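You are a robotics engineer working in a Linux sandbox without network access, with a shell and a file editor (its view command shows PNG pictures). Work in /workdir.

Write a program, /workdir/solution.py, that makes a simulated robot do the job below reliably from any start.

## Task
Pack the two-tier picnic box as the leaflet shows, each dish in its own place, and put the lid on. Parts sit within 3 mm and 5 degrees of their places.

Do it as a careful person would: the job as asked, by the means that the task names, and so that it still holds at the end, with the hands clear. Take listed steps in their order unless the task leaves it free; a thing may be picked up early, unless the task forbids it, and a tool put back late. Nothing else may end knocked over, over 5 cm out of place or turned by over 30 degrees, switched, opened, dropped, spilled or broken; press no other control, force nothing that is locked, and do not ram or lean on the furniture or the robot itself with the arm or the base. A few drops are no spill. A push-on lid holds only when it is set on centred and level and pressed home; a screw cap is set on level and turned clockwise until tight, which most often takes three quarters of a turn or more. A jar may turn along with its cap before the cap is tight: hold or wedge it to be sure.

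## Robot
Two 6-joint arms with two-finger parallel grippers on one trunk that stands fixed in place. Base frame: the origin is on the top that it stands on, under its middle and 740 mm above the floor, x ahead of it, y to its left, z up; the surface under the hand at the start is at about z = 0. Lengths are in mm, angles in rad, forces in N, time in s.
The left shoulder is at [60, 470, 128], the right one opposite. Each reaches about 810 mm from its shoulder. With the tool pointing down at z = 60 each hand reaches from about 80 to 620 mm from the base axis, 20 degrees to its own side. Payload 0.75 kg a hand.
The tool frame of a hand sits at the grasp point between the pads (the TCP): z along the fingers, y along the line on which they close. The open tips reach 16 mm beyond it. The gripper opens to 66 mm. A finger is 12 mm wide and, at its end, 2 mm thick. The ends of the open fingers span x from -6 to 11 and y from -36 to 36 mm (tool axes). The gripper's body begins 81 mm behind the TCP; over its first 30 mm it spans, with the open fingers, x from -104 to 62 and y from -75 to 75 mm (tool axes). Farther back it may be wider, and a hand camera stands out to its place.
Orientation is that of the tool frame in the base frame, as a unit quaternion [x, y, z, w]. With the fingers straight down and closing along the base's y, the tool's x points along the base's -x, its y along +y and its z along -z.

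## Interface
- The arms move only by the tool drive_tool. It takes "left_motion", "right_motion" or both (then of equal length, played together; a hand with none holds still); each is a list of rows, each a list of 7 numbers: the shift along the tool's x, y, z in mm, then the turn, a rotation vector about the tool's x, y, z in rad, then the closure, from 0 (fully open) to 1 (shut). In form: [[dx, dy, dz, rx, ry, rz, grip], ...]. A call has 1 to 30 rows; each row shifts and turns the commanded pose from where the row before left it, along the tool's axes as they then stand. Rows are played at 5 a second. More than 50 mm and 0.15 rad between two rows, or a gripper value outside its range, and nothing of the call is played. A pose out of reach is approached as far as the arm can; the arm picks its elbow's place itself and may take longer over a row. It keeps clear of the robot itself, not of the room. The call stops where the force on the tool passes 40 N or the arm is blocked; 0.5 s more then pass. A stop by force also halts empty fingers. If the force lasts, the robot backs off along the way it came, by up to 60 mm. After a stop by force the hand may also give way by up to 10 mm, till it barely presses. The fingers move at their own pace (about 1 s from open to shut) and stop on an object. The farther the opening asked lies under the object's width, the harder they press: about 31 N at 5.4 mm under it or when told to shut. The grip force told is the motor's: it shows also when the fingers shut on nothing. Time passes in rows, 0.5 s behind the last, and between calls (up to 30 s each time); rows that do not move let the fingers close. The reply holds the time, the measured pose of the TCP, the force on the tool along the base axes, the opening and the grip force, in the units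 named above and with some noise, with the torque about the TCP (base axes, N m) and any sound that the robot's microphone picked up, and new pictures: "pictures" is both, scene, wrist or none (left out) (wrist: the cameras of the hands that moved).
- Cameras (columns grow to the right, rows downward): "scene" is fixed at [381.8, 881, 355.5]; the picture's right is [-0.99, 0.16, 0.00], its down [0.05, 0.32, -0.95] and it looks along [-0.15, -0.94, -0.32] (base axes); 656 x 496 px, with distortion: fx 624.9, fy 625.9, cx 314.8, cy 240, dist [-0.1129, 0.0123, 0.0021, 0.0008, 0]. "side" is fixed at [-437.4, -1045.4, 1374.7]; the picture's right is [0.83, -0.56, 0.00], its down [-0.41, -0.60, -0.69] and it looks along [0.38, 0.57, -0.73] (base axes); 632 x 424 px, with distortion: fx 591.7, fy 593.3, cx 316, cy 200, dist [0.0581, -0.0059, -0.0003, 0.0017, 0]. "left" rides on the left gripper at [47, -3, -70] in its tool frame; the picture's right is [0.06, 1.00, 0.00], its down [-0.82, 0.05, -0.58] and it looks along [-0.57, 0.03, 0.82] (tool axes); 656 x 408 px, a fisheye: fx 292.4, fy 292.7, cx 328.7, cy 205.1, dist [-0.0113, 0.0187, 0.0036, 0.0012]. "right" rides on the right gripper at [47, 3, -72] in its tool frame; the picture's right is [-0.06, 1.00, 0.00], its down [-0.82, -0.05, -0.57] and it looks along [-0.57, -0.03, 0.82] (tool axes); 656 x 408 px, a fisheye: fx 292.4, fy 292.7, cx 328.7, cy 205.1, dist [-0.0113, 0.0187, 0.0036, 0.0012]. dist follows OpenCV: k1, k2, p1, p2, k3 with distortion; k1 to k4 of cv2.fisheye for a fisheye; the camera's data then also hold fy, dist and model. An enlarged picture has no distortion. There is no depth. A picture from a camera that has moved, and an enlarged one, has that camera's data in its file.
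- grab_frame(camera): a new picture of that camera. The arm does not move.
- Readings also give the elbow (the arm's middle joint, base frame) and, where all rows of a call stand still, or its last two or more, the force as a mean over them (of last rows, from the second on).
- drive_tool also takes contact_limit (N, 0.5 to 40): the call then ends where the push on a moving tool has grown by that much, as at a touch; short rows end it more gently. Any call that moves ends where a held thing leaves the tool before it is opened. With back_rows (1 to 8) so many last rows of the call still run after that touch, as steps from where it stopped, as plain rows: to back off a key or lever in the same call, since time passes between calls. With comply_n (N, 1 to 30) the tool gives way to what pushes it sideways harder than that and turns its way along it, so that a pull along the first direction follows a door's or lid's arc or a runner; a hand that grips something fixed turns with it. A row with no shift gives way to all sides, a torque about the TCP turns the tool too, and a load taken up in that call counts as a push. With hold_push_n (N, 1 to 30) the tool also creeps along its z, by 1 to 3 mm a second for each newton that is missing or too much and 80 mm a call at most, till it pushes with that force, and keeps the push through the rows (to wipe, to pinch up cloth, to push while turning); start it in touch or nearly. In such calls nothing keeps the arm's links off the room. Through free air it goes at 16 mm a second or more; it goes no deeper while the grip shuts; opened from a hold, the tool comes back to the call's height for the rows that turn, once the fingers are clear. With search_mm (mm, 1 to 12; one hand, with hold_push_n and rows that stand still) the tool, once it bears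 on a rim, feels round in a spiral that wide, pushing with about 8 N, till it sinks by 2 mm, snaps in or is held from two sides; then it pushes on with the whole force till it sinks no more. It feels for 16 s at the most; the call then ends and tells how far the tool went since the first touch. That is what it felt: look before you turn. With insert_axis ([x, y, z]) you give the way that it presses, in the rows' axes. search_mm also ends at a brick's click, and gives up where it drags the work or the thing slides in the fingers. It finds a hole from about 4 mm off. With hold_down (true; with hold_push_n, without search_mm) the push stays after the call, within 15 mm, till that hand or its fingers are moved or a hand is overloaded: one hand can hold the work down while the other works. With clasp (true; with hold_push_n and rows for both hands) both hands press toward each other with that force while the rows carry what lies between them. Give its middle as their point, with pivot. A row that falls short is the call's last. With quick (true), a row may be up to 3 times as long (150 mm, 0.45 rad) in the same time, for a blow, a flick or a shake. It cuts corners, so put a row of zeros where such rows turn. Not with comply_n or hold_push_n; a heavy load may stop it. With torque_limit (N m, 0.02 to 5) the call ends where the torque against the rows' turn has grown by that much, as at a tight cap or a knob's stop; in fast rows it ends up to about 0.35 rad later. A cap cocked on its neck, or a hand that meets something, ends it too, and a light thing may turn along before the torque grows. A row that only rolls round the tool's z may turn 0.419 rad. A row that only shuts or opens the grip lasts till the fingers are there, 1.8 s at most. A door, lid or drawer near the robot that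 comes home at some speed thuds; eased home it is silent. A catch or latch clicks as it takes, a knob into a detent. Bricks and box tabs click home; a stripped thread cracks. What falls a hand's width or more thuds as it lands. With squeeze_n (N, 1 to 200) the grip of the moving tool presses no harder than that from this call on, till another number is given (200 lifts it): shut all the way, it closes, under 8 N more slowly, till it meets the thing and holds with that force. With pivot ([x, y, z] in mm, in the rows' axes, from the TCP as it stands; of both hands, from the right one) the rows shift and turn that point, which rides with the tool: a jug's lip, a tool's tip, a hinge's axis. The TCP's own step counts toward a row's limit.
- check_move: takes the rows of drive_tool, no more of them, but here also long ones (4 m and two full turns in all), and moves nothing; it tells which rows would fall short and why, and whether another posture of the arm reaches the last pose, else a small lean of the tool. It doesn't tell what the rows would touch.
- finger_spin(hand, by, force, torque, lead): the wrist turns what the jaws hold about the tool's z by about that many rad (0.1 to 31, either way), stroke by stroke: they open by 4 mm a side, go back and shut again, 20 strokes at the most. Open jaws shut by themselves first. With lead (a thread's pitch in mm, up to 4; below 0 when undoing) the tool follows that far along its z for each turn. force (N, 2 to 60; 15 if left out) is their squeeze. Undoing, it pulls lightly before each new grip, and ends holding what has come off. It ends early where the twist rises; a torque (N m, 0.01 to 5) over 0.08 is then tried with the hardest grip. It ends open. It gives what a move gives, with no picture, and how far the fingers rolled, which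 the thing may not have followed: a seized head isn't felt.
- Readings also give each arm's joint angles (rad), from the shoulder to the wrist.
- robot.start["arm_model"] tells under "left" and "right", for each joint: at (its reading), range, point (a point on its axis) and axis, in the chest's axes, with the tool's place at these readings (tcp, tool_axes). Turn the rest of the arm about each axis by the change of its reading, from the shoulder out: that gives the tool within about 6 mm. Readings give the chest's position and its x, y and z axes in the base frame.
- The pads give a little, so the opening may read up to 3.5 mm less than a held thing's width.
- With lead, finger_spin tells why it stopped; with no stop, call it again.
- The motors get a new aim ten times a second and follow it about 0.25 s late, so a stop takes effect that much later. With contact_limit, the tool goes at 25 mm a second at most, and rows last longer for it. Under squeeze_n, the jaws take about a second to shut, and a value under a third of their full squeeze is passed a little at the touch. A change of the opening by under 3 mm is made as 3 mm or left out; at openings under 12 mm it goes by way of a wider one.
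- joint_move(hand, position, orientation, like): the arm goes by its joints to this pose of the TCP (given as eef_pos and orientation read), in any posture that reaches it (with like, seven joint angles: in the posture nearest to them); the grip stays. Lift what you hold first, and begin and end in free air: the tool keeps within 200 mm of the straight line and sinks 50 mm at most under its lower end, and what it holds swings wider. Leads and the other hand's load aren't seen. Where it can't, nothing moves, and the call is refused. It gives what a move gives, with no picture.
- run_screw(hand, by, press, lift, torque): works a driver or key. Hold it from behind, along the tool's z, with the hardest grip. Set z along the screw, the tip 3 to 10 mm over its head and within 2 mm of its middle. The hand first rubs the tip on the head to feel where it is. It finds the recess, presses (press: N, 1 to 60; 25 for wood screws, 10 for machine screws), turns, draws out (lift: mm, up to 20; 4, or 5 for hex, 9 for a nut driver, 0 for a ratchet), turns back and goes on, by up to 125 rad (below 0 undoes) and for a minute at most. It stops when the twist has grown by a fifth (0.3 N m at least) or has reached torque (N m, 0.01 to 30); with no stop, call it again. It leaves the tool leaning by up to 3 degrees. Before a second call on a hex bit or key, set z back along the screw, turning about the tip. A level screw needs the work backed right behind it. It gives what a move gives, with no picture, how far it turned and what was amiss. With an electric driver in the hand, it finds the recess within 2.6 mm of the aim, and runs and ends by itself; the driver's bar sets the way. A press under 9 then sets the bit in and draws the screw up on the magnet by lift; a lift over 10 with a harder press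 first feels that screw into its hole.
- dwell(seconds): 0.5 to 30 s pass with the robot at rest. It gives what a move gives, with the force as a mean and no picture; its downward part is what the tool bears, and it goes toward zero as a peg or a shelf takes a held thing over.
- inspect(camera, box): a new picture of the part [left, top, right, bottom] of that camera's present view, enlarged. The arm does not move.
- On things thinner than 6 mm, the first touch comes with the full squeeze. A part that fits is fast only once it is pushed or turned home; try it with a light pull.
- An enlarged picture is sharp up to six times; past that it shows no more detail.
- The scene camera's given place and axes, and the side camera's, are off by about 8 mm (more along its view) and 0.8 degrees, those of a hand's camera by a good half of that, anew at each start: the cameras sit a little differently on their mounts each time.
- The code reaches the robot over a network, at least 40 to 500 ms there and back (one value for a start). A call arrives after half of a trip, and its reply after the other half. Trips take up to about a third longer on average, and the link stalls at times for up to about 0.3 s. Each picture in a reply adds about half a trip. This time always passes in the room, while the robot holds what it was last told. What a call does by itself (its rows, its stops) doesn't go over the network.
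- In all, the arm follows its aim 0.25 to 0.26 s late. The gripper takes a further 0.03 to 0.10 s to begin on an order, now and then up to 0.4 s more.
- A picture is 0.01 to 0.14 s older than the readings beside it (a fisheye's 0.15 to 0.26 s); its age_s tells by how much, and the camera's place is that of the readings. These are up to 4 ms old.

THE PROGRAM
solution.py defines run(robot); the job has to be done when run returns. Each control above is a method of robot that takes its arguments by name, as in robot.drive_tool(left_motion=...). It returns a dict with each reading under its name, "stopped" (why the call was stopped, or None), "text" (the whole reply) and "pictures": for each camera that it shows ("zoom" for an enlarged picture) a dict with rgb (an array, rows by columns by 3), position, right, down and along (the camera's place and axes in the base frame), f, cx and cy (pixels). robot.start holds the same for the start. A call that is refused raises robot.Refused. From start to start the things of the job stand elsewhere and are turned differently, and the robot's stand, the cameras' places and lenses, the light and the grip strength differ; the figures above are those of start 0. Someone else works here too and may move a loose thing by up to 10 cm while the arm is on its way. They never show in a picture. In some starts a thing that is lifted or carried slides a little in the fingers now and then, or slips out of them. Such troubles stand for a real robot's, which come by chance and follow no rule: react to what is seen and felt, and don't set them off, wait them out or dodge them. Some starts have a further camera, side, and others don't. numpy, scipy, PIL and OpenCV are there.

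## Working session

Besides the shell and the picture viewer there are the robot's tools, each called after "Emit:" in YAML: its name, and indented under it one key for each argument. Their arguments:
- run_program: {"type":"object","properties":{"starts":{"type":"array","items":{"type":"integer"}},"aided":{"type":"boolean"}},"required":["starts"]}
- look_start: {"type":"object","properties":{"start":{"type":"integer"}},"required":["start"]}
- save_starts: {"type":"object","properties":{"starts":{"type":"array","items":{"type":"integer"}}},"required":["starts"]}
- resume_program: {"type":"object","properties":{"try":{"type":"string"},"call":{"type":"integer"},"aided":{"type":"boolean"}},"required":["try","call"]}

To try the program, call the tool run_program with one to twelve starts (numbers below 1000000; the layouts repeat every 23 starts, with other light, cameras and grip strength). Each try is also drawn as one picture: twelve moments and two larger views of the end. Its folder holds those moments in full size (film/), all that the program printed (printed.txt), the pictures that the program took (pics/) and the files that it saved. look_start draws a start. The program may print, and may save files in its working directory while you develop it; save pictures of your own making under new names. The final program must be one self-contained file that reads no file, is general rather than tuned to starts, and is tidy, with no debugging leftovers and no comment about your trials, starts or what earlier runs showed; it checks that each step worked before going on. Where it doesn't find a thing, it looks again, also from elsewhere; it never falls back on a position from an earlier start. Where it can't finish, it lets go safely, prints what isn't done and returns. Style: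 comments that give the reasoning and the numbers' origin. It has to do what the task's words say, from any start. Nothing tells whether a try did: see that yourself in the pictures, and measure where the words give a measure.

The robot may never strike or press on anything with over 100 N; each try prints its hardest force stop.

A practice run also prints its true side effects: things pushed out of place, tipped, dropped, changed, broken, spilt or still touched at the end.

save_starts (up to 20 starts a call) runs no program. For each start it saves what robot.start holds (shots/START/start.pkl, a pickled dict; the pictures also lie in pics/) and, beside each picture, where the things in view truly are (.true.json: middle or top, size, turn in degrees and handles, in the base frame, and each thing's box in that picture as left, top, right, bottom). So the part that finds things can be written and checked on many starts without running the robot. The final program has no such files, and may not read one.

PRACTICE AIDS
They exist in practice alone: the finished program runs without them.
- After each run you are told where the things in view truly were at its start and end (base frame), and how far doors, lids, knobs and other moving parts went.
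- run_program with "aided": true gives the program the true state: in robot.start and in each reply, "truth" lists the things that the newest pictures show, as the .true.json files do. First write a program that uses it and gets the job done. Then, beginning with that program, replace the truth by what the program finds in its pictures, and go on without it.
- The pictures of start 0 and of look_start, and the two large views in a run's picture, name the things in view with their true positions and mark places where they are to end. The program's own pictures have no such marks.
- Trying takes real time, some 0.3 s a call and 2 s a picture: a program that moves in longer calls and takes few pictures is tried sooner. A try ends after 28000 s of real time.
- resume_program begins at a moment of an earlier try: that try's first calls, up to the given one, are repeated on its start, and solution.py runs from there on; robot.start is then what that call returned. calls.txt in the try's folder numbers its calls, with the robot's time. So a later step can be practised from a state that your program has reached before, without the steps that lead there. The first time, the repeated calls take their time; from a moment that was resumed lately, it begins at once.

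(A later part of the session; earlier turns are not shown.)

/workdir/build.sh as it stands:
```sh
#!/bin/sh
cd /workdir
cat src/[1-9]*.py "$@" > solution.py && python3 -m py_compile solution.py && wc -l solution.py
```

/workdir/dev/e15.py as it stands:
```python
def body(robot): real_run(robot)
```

```bash
cd /workdir && sed -n 1,290p src/80_*
```

```text
# ---------------------------------------------------------------------------
# Packing
# ---------------------------------------------------------------------------

BOX_AHEAD = (340, 0)    # about where the bottom tier stands, in front of the robot
# Where the hand cameras hover to survey the table, for each arm. The first
# ones cover where the things usually wait; the others are for looking again.
SURVEY = {"right": [(185, 0), (135, -280), (290, -340), (370, -260), (300, -470), (240, -140), (90, -110), (420, -380)],
          "left": [(360, 290), (150, 260), (240, 140), (410, 190), (350, 450), (70, 200)]}
# Heading (toward the other arm), distance, dip and lean of the views of a spot. The first is from
# straight above, with the fingers out of the way; the others are for looking again.
SURVEY_VIEWS = [(0, 340, 90, -15), (50, 270, 75, -5), (-30, 270, 70, 0)]
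# Further to the right in the box than this, the left arm cannot get its fingers down.
LEFT_ARM_UP_TO = 40
# The hand's leans while it rolls a barrel: as far either way as keeps its body off the table.
ROLLING_LEANS = np.linspace(-25, 45, 7) * DEG
# How far a dish may be seen from its place, in mm, at the first and at the last try. Of the 3 mm
# allowed, the cameras' error takes up to 1; packing may be lenient in the end, since a check follows.
WHEN_PACKING, WHEN_CHECKING, ANYWHERE_NEAR = (1.5, 4), (2.1, 2.7), (5, 12)


class Packer:
    """What is known of the table, and the steps of the job."""

    def __init__(self, robot):
        self.arms = self.left, self.right = Arm(robot, "left"), Arm(robot, "right")
        self.kinds = {self.left: [BARREL, ROLL, LID],
                      self.right: [LONG_GOLD, SHORT_GOLD, GREEN, POTATO, CARROT, BLACK_BEAN, GREEN_BEAN, RED]}
        self.tier, self.box = BLACK, flat(*BOX_AHEAD, 0, -np.pi / 2)     # the top tier and its pose
        self.first_box = self.box       # where the bottom tier stood before it was touched
        self.packed = []    # (kind, pose in the top tier's frame)
        self.loose = []     # (kind, pose), as last seen
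        self.stock = []     # the same, as first seen
        self.grasps = 0
        self.top = BLACK.top
        self.to_pack = [kind for kinds in self.kinds.values() for kind in kinds for _ in range(kind.number)]

    def other(self, arm):
        return self.left if arm is self.right else self.right

    @property
    def rim(self):
        return self.box[2, 3] + self.tier.top

    @property
    def safe_height(self):
        """Where an empty hand clears everything, by 25 mm."""
        return max(self.top, RED.top) + 16 + 25

    def in_box(self, T):
        return np.all(np.abs(apply(inv(self.box), T[:3, 3])[:2]) < np.array(INNER) / 2)

    def park_pose(self, arm):
        return shift(230, arm.sign * 400, 280) @ hand(0)

    def park(self, arm):
        if apart(arm.tool, self.park_pose(arm)) > 40:
            arm.travel(self.park_pose(arm), self.safe_height)

    # -- looking --------------------------------------------------------------

    def calibrate(self):
        """Find the bottom tier and, by it, the errors of both arms."""
        for arm in self.arms:
            arm.synchronise(self.park_pose(arm))
        for _ in range(3):
            sightings = []
            for arm in self.arms:
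                sightings += sight_tier(arm, self.box)
                self.park(arm)
            # Four views leave an arm's twelve errors doubly determined.
            while all(sum(each is arm for each, *_ in sightings) >= 4 for arm in self.arms):
                box, errors, disagreement = solve_calibration(self.arms, sightings)
                note("calibrated", twist(box)[[0, 1, 5]], len(sightings), round(disagreement.max(), 1))  #D
                if disagreement.max() < 4:
                    self.box = self.first_box = box
                    for arm in self.arms:
                        arm.offsets, arm.mount = errors[arm]
                    return
                del sightings[disagreement.argmax()]
            if sightings:
                self.box = levelled(sightings[-1][2].pose, 0)
        raise Trouble("the black tier is not to be seen well enough")

    def take_stock(self):
        """Note where the things wait; each is an obstacle while another is taken."""
        for arm in self.arms:
            self.look_for(arm, self.kinds[arm])
        self.stock = list(self.loose)
        for kind, T in self.loose: note("  seen", kind.name, against_truth(self, kind, T))  #D

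    def look_for(self, arm, kinds, first=()):
        """Survey the table, beginning with the given spots, until no thing of these kinds is missing."""
        for sight, spot in [*product(SURVEY_VIEWS, first), *product(SURVEY_VIEWS, SURVEY[arm.side])]:
            if any(map(self.missing, kinds)):
                self.park(self.other(arm))
                with suppress(Trouble):     # some views are out of reach
                    self.survey(arm, kinds, spot, *sight)

    def survey(self, arm, kinds, spot, heading, distance, dip, lean):
        """Note the things of these kinds that show on the table round a spot."""
        T = aim_camera((*spot, 0), -arm.sign * heading * DEG, distance, dip * DEG, lean * DEG)
        arm.travel(arm.within_reach(raised(T, self.safe_height)), self.safe_height)
        view = arm.look()
        if np.all(arm.gains == 1):
            arm.gains = view.grey_gains()
            view = arm.look()
        view.cover(apply(self.box, self.tier.corners()))
        for kind in filter(self.missing, kinds):
            if kind is SHORT_GOLD and self.missing(LONG_GOLD):
                continue    # a part of the long divider would pass for it
            fits = find(view, kind, kind.level, np.add(spot, (30, 0)), 220, count=kind.number + 2)
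            for found in sorted(fits, key=lambda found: -found.share):
                if self.missing(kind) and all(apart(found.pose, T) > 30 for _, T in self.loose):
                    self.loose.append((kind, found.pose))

    def missing(self, kind):
        return self.to_pack.count(kind) > sum(k is kind for k, _ in self.loose)

    def forget(self, kind, T):
        self.loose = [(k, S) for k, S in self.loose if k is not kind or (kind.number > 1 and apart(S, T) > 25)]

    def remember(self, kind, T):
        self.forget(kind, T)
        self.loose.append((kind, T))

    def refit_box(self, view):
        """The top tier's pose as this view has it."""
        found = fit([view], self.tier.edges, self.box, (3, 3, 1, 0.004, 0.004, 0.02))
        note("    box", found.count, round(found.share, 2), off(self.box, found.pose))  #D
        if found.count < 20 or found.share < 0.5:
            raise Trouble(f"the {self.tier.name} is not where it was")
        return found.pose

    def sight(self, arm, kind, guess):
        """The pose of a thing that should be below the open hand, at about the guess."""
        view = arm.look()
        if self.in_box(guess) and not kind.is_cover:
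            self.box = self.refit_box(view)
            self.tier.hide_in(view, self.box)
        found = kind.locate(view, guess)
        if found is None:
            raise Trouble("it is not where it was")
        note("    sight", found.count, round(found.share, 2), against_truth(self, kind, found.pose))  #D
        return found.pose

    def look_into_box(self, arm):
        """A view of the box from above, in which it is found again even if someone has moved it."""
        self.park(self.other(arm))
        T = aim_camera((*self.box[:2, 3], self.rim), -arm.sign * 55 * DEG, 245, 65 * DEG, 6 * DEG)
        arm.travel(arm.within_reach(T), self.safe_height)
        view = arm.look()
        for found in find(view, self.tier, self.box[2, 3], self.box[:2, 3], 120, count=1):
            note("    box from above", found.count, round(found.share, 2), off(self.box, self.tier.like(found.pose, self.box)))  #D
            if apart(found.pose, self.box) > 20:
                self.first_box = self.tier.like(levelled(found.pose, 0), self.box)
            self.box = self.tier.like(found.pose, self.box)
        return view

    def is_stray(self, kind, T):
        """Whether a thing has room at T in the box; if not, walls or packed things have passed for it."""
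        core = apply(T, kind.corners()[::2] * 0.6)
        return (all(self.in_box(shift(*point)) for point in core)
                and all(gaps_to(core, self.box @ S, k.body).min() > 0 for k, S in self.packed))

    def seek(self, arm, kind, place, last):
        """The pose of an unpacked thing of this kind; last, if given, is where one was lost from sight."""
        if last is not None:
            self.forget(kind, last)
            for eye in arm, self.other(arm):
                view = self.look_into_box(eye)
                level = self.box[2, 3] + max(place[2, 3], self.tier.floor)
                self.tier.hide_in(view, self.box)
                for found in find(view, kind, level, self.box[:2, 3], 90, count=8):
                    if self.is_stray(kind, found.pose):
                        return found.pose
        self.look_for(arm, [kind], [] if last is None else [last[:2, 3] - (30, 0)])
        known = [T for k, T in self.loose if k is kind]
        if not known:
            raise Trouble("it is not to be seen")
        return min(known, key=lambda T: apart(T, self.box))

    # -- taking and leaving -----------------------------------------------------

    def site(self, kind, T):
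        around = [(self.tier, self.box)] + [(k, self.box @ S) for k, S in self.packed]
        around += [(k, S) for k, S in self.loose if k is not kind or apart(S, T) > 25]
        lift = self.rim + 10 - T[2, 3] if self.in_box(T) else 40
        return Site(T, around, lift, self.first_box[0, 3] + LEAFLET_BEHIND)

    def choose(self, arm, kind, where, goal):
        """An arm and its plan for carrying a thing; the other arm steps in where this one cannot."""
        for each in arm, self.other(arm):
            with suppress(Trouble):
                return each, plan_carry(each, kind, self.site(kind, where), self.site(kind, goal))
        raise Trouble("neither arm has a grasp that takes it to its place")

    def approach(self, arm, kind, where, goal):
        """Bring an open hand over a thing, looking again until it is where the hand expects it."""
        for _ in range(3):
            arm, plan = self.choose(arm, kind, where, goal)
            self.park(self.other(arm))
            if arm.closure:
                arm.grip(66)
            note("  plan", kind.name, arm.side[0].upper(), round(plan.cost, 1), plan.dbg, round(yaw_of(plan.start) / DEG), round(yaw_of(plan.goal) / DEG))  #D
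            arm.travel(shift(z=plan.lifts[0]) @ plan.start @ plan.grasp, self.safe_height)
            where = self.sight(arm, kind, plan.start)
            if not self.in_box(where):
                self.forget(kind, plan.start)
                self.remember(kind, where)
            if apart(where, plan.start) < 6 and kind.angle_between(where, plan.start) < 6 * DEG:
                plan.start = where
                if isinstance(kind, Dish) and apart(where, goal) < 5 and kind.angle_between(where, goal) < 10 * DEG:
                    plan.goal, plan.openings[1], plan.is_nudge = kind.like(goal, where), plan.openings[0], True
                return arm, plan
        raise Trouble("it does not stay put")

    def take(self, arm, kind, plan):
        """Grasp the thing below the hand and lift it clear."""
        grasp = plan.start @ plan.grasp
        self.grasps += 1
        arm.grip(plan.openings[0])
        arm.settle(shift(z=plan.lifts[0]) @ grasp, 1.6, 6)
        arm.move(grasp, pace=8)
        arm.settle(grasp, 1.3, 1.6)
        note("    at grasp", np.round(arm.miss(grasp), 2))  #D
        if max(arm.miss(grasp)) > 4:
            raise Trouble("the fingers met something on their way round it")
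        arm.grip(0, kind.squeeze)
        note("    width", arm.width, arm.reply[arm.side + "_gripper_force"])  #D
        if not arm.holds(kind):
            raise Trouble("the fingers did not close on it")
        # The fingers centre the thing between them, but leave it as it stood otherwise.
        held = inv(arm.tool) @ plan.start
        held[1, 3] = inv(plan.grasp)[1, 3]
        arm.held, plan.grasp = held, inv(held)
        # The lid may lie with a corner under the arm's plate; it is drawn out before it rises.
        foot = arm.points[0] * (1, 1, 0)
        under = FOOT_PLATE + 5 - gaps_to(foot, plan.start, kind.body)
        if kind is LID and under > 0:
            plan.start = shift(*(1.3 * under * unit(plan.start[:3, 3] - foot))) @ plan.start
            self.put(arm, shift(z=1) @ plan.start, pace=4, free=False)
        arm.move(shift(z=4 if plan.is_nudge else plan.lifts[0]) @ arm.tool, pace=8)

    def carry_height(self, kind):
        """Where a held thing clears everything, even if it has swung by 0.4 rad in the fingers."""
        return max(self.top, RED.top) + 6 + 0.4 * kind.corners()[:, 0].max()

    def bring(self, arm, kind, T):
        """Carry the held thing to the pose T, over everything in between."""
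        below = arm.tool[2, 3] - (arm.tool @ arm.held)[2, 3]
        arm.travel(T @ inv(arm.held), self.carry_height(kind) + below, pace=25)

    def put(self, arm, *poses, **options):
        """Move the held thing along straight lines through these poses."""
        arm.move(*(T @ inv(arm.held) for T in poses), **options)

    def let_go(self, arm, opening, lift):
        """Open the fingers, draw them straight up, and open them fully."""
        arm.grip(opening)
        arm.held = None
        arm.move(arm.within_reach(shift(z=lift) @ arm.tool), pace=8)
        arm.grip(66)

    def back_off(self, arm, kind, plan):
        """Free the hand after a trouble; returns where to look for the thing."""
        last = plan.start
        if arm.held is not None:
            try:
                if arm.still_holds(kind):
                    # The hand goes back to where it took it, which also undoes a swing.
                    arm.held = inv(plan.grasp)
                    self.bring(arm, kind, shift(z=plan.lifts[0]) @ plan.start)
                    self.aim(arm, kind, shift(z=plan.lifts[0]) @ plan.start)
                    self.put(arm, shift(z=-1.5) @ plan.start, pace=5, free=False)
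            except Trouble:
                # There is no way back: it goes straight down, until a touch stops the arm.
                with suppress(Trouble):
                    if arm.still_holds(kind):
                        self.put(arm, levelled(arm.tool @ arm.held, 0), pace=5, free=False, contact_limit=6)
            last = arm.tool @ arm.held
        self.let_go(arm, max(arm.width + 2, min(plan.openings)), max(self.safe_height - arm.tool[2, 3], 0))
        return last

    # -- dishes -----------------------------------------------------------------

    def set_dish(self, arm, kind, plan):
        """Set the held dish down; returns where it is seen to stand."""
        place, lift = inv(self.box) @ plan.goal, plan.lifts[1]
```

```bash
cd /workdir && sed -n 290,560p src/80_*
```

```text
        place, lift = inv(self.box) @ plan.goal, plan.lifts[1]
        if not plan.is_nudge:
            self.bring(arm, kind, shift(z=lift) @ plan.goal)
        if not arm.holds(kind):
            raise Trouble("it has left the fingers")
        view = arm.look()
        # The fingers hide nothing of what is between them.
        found = fit([view.uncovered()], kind.held_edges, arm.tool @ arm.held, kind.play)
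        note("    in hand", found.count, round(found.share, 2), off(arm.tool @ arm.held, found.pose), against_truth(self, kind, found.pose))  #D
        arm.held = inv(arm.tool) @ found.pose
        if self.in_box(plan.goal):
            view.cover(apply(found.pose, kind.corners()))
            self.box = self.refit_box(view)
        goal = self.box @ place @ inv(arm.held)
        if not plan.is_nudge:
            arm.settle(shift(z=lift) @ goal, 1.6, 5)
        arm.move(shift(z=3) @ goal, pace=6)
        arm.settle(shift(z=3) @ goal, 1, 2)
        arm.move(shift(z=-1.5) @ goal, pace=2, free=False)
        note("    down", off(self.box @ place, arm.tool @ arm.held))  #D
        self.let_go(arm, plan.openings[1], lift)
        return self.sight(arm, kind, self.box @ place)

    # -- a barrel that has fallen on its side -------------------------------------

    def tilt_of(self, arm, T):
        """How the barrel at T is tilted, as a rotation vector in the base frame, or None if it stands straight.

        It looks alike from all four sides, but only its underside is flat; on the others it rests askew.
        """
        T = BARREL.like(T, spin(-arm.sign * 30 * DEG))
        end_on = aim_camera(apply(T, (0, 0, BARREL.axis)), yaw_of(T), 200, 52 * DEG)
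        arm.travel(arm.within_reach(end_on), self.safe_height)
        view, found = arm.look_closely(apply(T, BARREL.corners())), Fit(T, 0, 0, None)
        for slack in (5, 2):
            found = fit([view], BARREL.band_edges, found.pose, (20, 20, 0.7, 0.3, 0.1, 0.3), slack)
        note("    tilt", found.count, round(found.share, 2), off(T, found.pose), against_truth(self, BARREL, found.pose))  #D
        tilt = np.cross((0, 0, 1), found.pose[:3, 2])
        # Upright it reads about 1 degree, otherwise 7 or more.
        return tilt if found.share > 0.7 and np.linalg.norm(tilt) > 4.5 * DEG else None

    def rolling_spot(self, arm):
        """A barrel's pose on the emptied tray, or where the red tier stood, in which this arm can roll it."""
        def room(T):
            tools = [T @ BARREL.end_grasp(lean) for lean in ROLLING_LEANS[::3]]
            postures = [arm.joints_for(tool) for tool in tools]
            # The wrist has to stay bent: through the straight it would flip round.
            if any(q is None or q[4] < 0.4 for q in postures):
                return -np.inf
            return min(self.site(BARREL, T).clearances(tools, 66)[0].min(), 25) - 10 * np.ptp(postures, 0).max()

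        vacated = [T[:3, 3] for kind, T in self.stock if kind in (BARREL, ROLL, RED) and kind in self.kinds[arm]]
        middle = np.mean(vacated, 0) if vacated else (BOX_AHEAD[0], arm.sign * 280, 0)
        return max((flat(*middle, turn) for turn in np.arange(0, 360, 10) * DEG), key=room)

    def roll_barrel(self, arm, T, leans):
        """Take the barrel at T by its ends, and turn it with the hand's lean, past the corner on which it tips."""
        tools = [T @ BARREL.end_grasp(lean) for lean in leans]
        with suppress(Trouble):     # the look that follows tells how it went
            arm.travel(shift(z=50) @ tools[0], self.safe_height)
            arm.move(tools[0], pace=8)
            arm.settle(tools[0], 1.3, 1.6)
            arm.grip(0, BARREL.squeeze)
            note("    ends", arm.width, np.round(arm.miss(tools[0]), 1))  #D
            arm.move(*(shift(z=7) @ tool for tool in tools), pace=15)
            arm.move(tools[-1], pace=3, free=False)
        self.let_go(arm, 66, 50)

    def roll_upright(self, arm, where):
        """Take a barrel out and roll it, side by side, onto its underside; returns where it then lies."""
        spot, way = self.rolling_spot(arm), 0
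        for _ in range(7):
            where = self.move_to_place(arm, BARREL, inv(self.box) @ spot, where, ANYWHERE_NEAR)
            tilt = self.tilt_of(arm, where)
            if tilt is None:
                return where
            # It leans toward the shorter way round. Keeping to one way gets there in any case.
            way = way or (1 if tilt @ spot[:3, 0] > 0 else -1)
            self.roll_barrel(arm, BARREL.like(where, spot), ROLLING_LEANS[::way])
        raise Trouble("a rice barrel does not come to lie on its underside")

    # -- parts that fit closely ---------------------------------------------------

    def post(self, eye, kind):
        """Set the idle hand's camera where it sees the box past the other hand, and measure the box.

        The camera then stays still, so its errors drop out of what it tells of a part against the box.
        """
        heading = -(110 if kind.is_cover else 45) * eye.sign
        # With this lean the box shows above the camera's own fingers.
        T = aim_camera((*self.box[:2, 3], self.rim + 10), heading * DEG, 330, 42 * DEG, 36 * DEG)
        if apart(eye.tool, T) > 20:
            eye.travel(T, self.safe_height)
        self.box = self.refit_box(self.close_view(eye))

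    def close_view(self, eye, above=70):
        """An enlarged picture of the box's rim and of what is up to so far above it."""
        corners = apply(self.box, self.tier.corners())[1::2]
        view = eye.look_closely(np.vstack([corners - (0, 0, 15), corners + (0, 0, above)]))
        self.other(eye).hide_in(view)
        return view

    def watch(self, arm, kind):
        """Have the other hand's camera tell how the part lies in the fingers; returns its pose."""
        guess = arm.tool @ arm.held
        view = self.close_view(self.other(arm), max(guess[2, 3] + kind.top + 15 - self.rim, 70))
        found = fit([view], kind.edges, guess, kind.play, slack=8)
        if found.share < 0.75:
            # It may have swung about the line on which the fingers close.
            swung = [arm.tool @ pose(turn=(0, swing * DEG, 0)) @ arm.held for swing in (-24, -16, -8, 8, 16, 24)]
            found = max([found] + [fit([view], kind.edges, T, kind.play, slack=8) for T in swung],
                        key=lambda found: found.count)
        note("    watch", found.count, round(found.share, 2), "vs guess", off(guess, found.pose), "in box", off(self.box, found.pose), against_truth(self, kind, found.pose))  #D
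        if found.count < 30 or found.share < 0.4 or kind.angle_between(found.pose, guess) > 14 * DEG:
            raise Trouble("it does not lie in the fingers as it should")
        arm.held = inv(arm.tool) @ found.pose
        return found.pose

    def aim(self, arm, kind, T, pace=4):
        """Move the held part to T, and correct that until all its corners are there."""
        self.put(arm, T, pace=pace)
        arm.settle(T @ inv(arm.held), 1.4, 2, apply(arm.held, kind.corners()[::2]))

    def enter_divider(self, arm, kind, place):
        """Lower the held divider into its slots; returns whether it went home."""
        at_rim = shift(z=self.tier.top - self.tier.floor) @ place
        self.bring(arm, kind, raised(self.box @ place, self.carry_height(kind)))
        self.post(self.other(arm), kind)
        self.watch(arm, kind)
        self.put(arm, shift(z=14) @ self.box @ at_rim, pace=10)
        self.watch(arm, kind)
        # It is only 1 mm shorter than the room for it. So its far end dips in
        # first, 4 mm short of the wall, and slides up to that; then the near end fits.
        at_rim, slope = self.box @ at_rim, pose(turn=(0, 12 / kind.length, 0))
        self.aim(arm, kind, at_rim @ shift(x=-4, z=10) @ slope)
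        self.aim(arm, kind, at_rim @ shift(x=-4, z=1) @ slope)
        self.put(arm, at_rim @ shift(x=1.2, z=1) @ slope, at_rim @ shift(x=1.2, z=-7), pace=1.5, free=False)
        if kind.highest_corner(self.watch(arm, kind), at_rim) > -2:
            return False
        # If an end rubs, it swings and wedges. Short strokes show that before much force builds up.
        for height in (28, 17, 7, -3):
            self.put(arm, shift(z=height) @ self.box @ place, pace=3, free=False)
            note("    down", off(self.box @ place, arm.tool @ arm.held), arm.reply[arm.side + "_wrist_force"])  #D
            if kind.highest_corner(arm.tool @ arm.held, self.box @ place) > height + 6.5:
                return False
        if kind is SHORT_GOLD:
            # The empty tier is light and has given way to the dividers; it is drawn back.
            self.aim(arm, kind, self.first_box @ place)
        return True

    def enter_cover(self, arm, kind, place):
        """Lower the red tier or the lid into the rim below; returns whether it went home."""
        # It waits to one side while the box is measured, since it hides the rim afterwards.
        self.bring(arm, kind, shift(y=arm.sign * 140) @ raised(self.box @ place, self.carry_height(kind)))
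        self.post(self.other(arm), kind)
        goal = self.box @ place
        for T in raised(goal, self.carry_height(kind)), shift(z=FOOT + 12) @ goal:
            self.put(arm, T, pace=20)
            self.watch(arm, kind)
        # Its foot has a chamfer of 2 mm, which guides it from there.
        self.aim(arm, kind, shift(z=FOOT + 4) @ goal)
        for radius in (0, 1.5, 1.5):    # should a side stick on the chamfer, a small circle rubs it in
            circling = [spin(angle)[:3, 0] * radius for angle in np.arange(5) * 90 * DEG if radius]
            self.put(arm, *(shift(x, y, -3) @ goal for x, y, _ in circling + [(0, 0, 0)]), pace=2, free=False)
            note("    down", off(goal, arm.tool @ arm.held), arm.reply[arm.side + "_wrist_force"])  #D
            if kind.highest_corner(self.watch(arm, kind), goal) < FOOT - 2:
                return True
        return False

    def set_part(self, arm, kind, plan):
        """Seat the held divider, tier or lid; returns where it is seen to lie."""
        place = inv(self.box) @ plan.goal
        enter = self.enter_cover if kind.is_cover else self.enter_divider
        if not any(enter(arm, kind, place) for _ in range(5)):
            raise Trouble("it does not go home")
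        guess = arm.tool @ arm.held
        self.let_go(arm, kind.width + 10, 60)
        views, doubt = [self.close_view(self.other(arm))], kind.play
        if not kind.is_cover:
            # From the side alone its height cannot be told from its distance, so both
            # cameras look. Lengthwise the walls leave it no choice.
            views.append(arm.look())
            self.box = self.refit_box(views[0])
            views[1].pose = self.box @ inv(self.refit_box(views[1])) @ views[1].pose
            guess, doubt = self.box @ place, (0.05, 3, 4, 0.02, 0.04, 0.02)
        found = fit(views, kind.edges, guess, doubt)
        note("    seen", found.count, round(found.share, 2), off(self.box @ place, found.pose), against_truth(self, kind, found.pose))  #D
        if found.count < 30 or found.share < 0.4:
            raise Trouble("it is not where it was put")
        return found.pose

    # -- the job --------------------------------------------------------------------

    def is_home(self, kind, T, place, tolerance):
        """Whether a thing at T is in its place; the tolerance is that of a dish, in mm."""
        goal = self.box @ place
        if isinstance(kind, Dish):
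            return apart(T, goal) < tolerance and kind.angle_between(T, goal) < 3 * DEG
        # A part that has gone down cannot be off sideways: the box has given way instead.
        return apart(T, goal) < 4 and kind.highest_corner(T, goal) < 3

    def move_to_place(self, arm, kind, place, where, tolerances):
        """Take a thing to its place in the top tier's frame, trying again after any trouble."""
        last = None
        for tolerance in np.linspace(*tolerances, 10):
            plan = None
            try:
                where = self.seek(arm, kind, place, last) if where is None else where
                arm, plan = self.approach(arm, kind, where, self.box @ place)
                if isinstance(kind, Dish) and self.is_home(kind, plan.start, place, tolerance):
                    return plan.start
                self.take(arm, kind, plan)
                self.forget(kind, plan.start)
                where = (self.set_dish if isinstance(kind, Dish) else self.set_part)(arm, kind, plan)
                note("  result", off(self.box @ place, kind.like(where, self.box @ place)))  #D
                if self.is_home(kind, where, place, tolerance):
                    return where
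            except Trouble as trouble:
                print(f"{kind.name}: {trouble}")
                note("  TROUBLE", trouble)  #D
                last, where = where if plan is None else self.back_off(arm, kind, plan), None
        raise Trouble(f"the {kind.name} is not in its place")

    def placer(self, kind, place):
        """The arm that can set this thing in this place."""
        return self.left if kind in self.kinds[self.left] and place[0, 3] < LEFT_ARM_UP_TO else self.right

    def pack(self, kind, place):
        """Pack one thing."""
        TAG[0] = kind.name  #D
        arm, where = self.placer(kind, place), None
        if kind not in self.kinds[arm]:
            # The other arm fetches it and leaves it in the middle of its row, which is still empty.
            where = self.move_to_place(self.other(arm), kind, shift(x=-place[0, 3]) @ place, None, ANYWHERE_NEAR)
        where = self.move_to_place(arm, kind, place, where, WHEN_PACKING)
        self.to_pack.remove(kind)
        self.packed.append((kind, place))
        if kind is RED:
            self.tier, self.packed = RED, []
            self.box = RED.like(levelled(where, BLACK.top - FOOT), self.box)
        self.top = max(self.top, where[2, 3] + kind.corners()[:, 2].max())
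        save_state(self, f"{kind.name} {self.to_pack.count(kind)}")  #D

    def check_dish(self, kind, place):
        """Have the hand that would take a packed dish look at it closely, and put it right if need be."""
        arm, where = self.placer(kind, place), self.box @ place
        self.packed = [entry for entry in self.packed if entry[1] is not place]
        self.to_pack.append(kind)
        if kind is BARREL:
            where = self.move_to_place(arm, kind, place, where, ANYWHERE_NEAR)
            if self.tilt_of(arm, where) is not None:
                where = self.roll_upright(arm, where)
        self.move_to_place(arm, kind, place, where, WHEN_CHECKING)
        self.to_pack.remove(kind)
        self.packed.append((kind, place))

    def check_dishes(self):
        """Go over the dishes before they are covered, until a round leaves all of them untouched."""
        TAG[0] = "check"  #D
        for _ in range(4):
            grasps = self.grasps
            for kind, place in [entry for entry in self.packed if isinstance(entry[0], Dish)]:
                self.check_dish(kind, place)
            if self.grasps == grasps:
                break
        save_state(self, f"checked {len(self.to_pack)}")  #D
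```

```bash
cd /workdir && ./build.sh dev/rec.py dev/e15.py && cp -r src /tmp/src_036 && df -h /workdir | tail -1 && du -sh runs
```

```text
1866 solution.py
/dev/vda        252G  5.7G   76G   7% /
3.9G	runs
```

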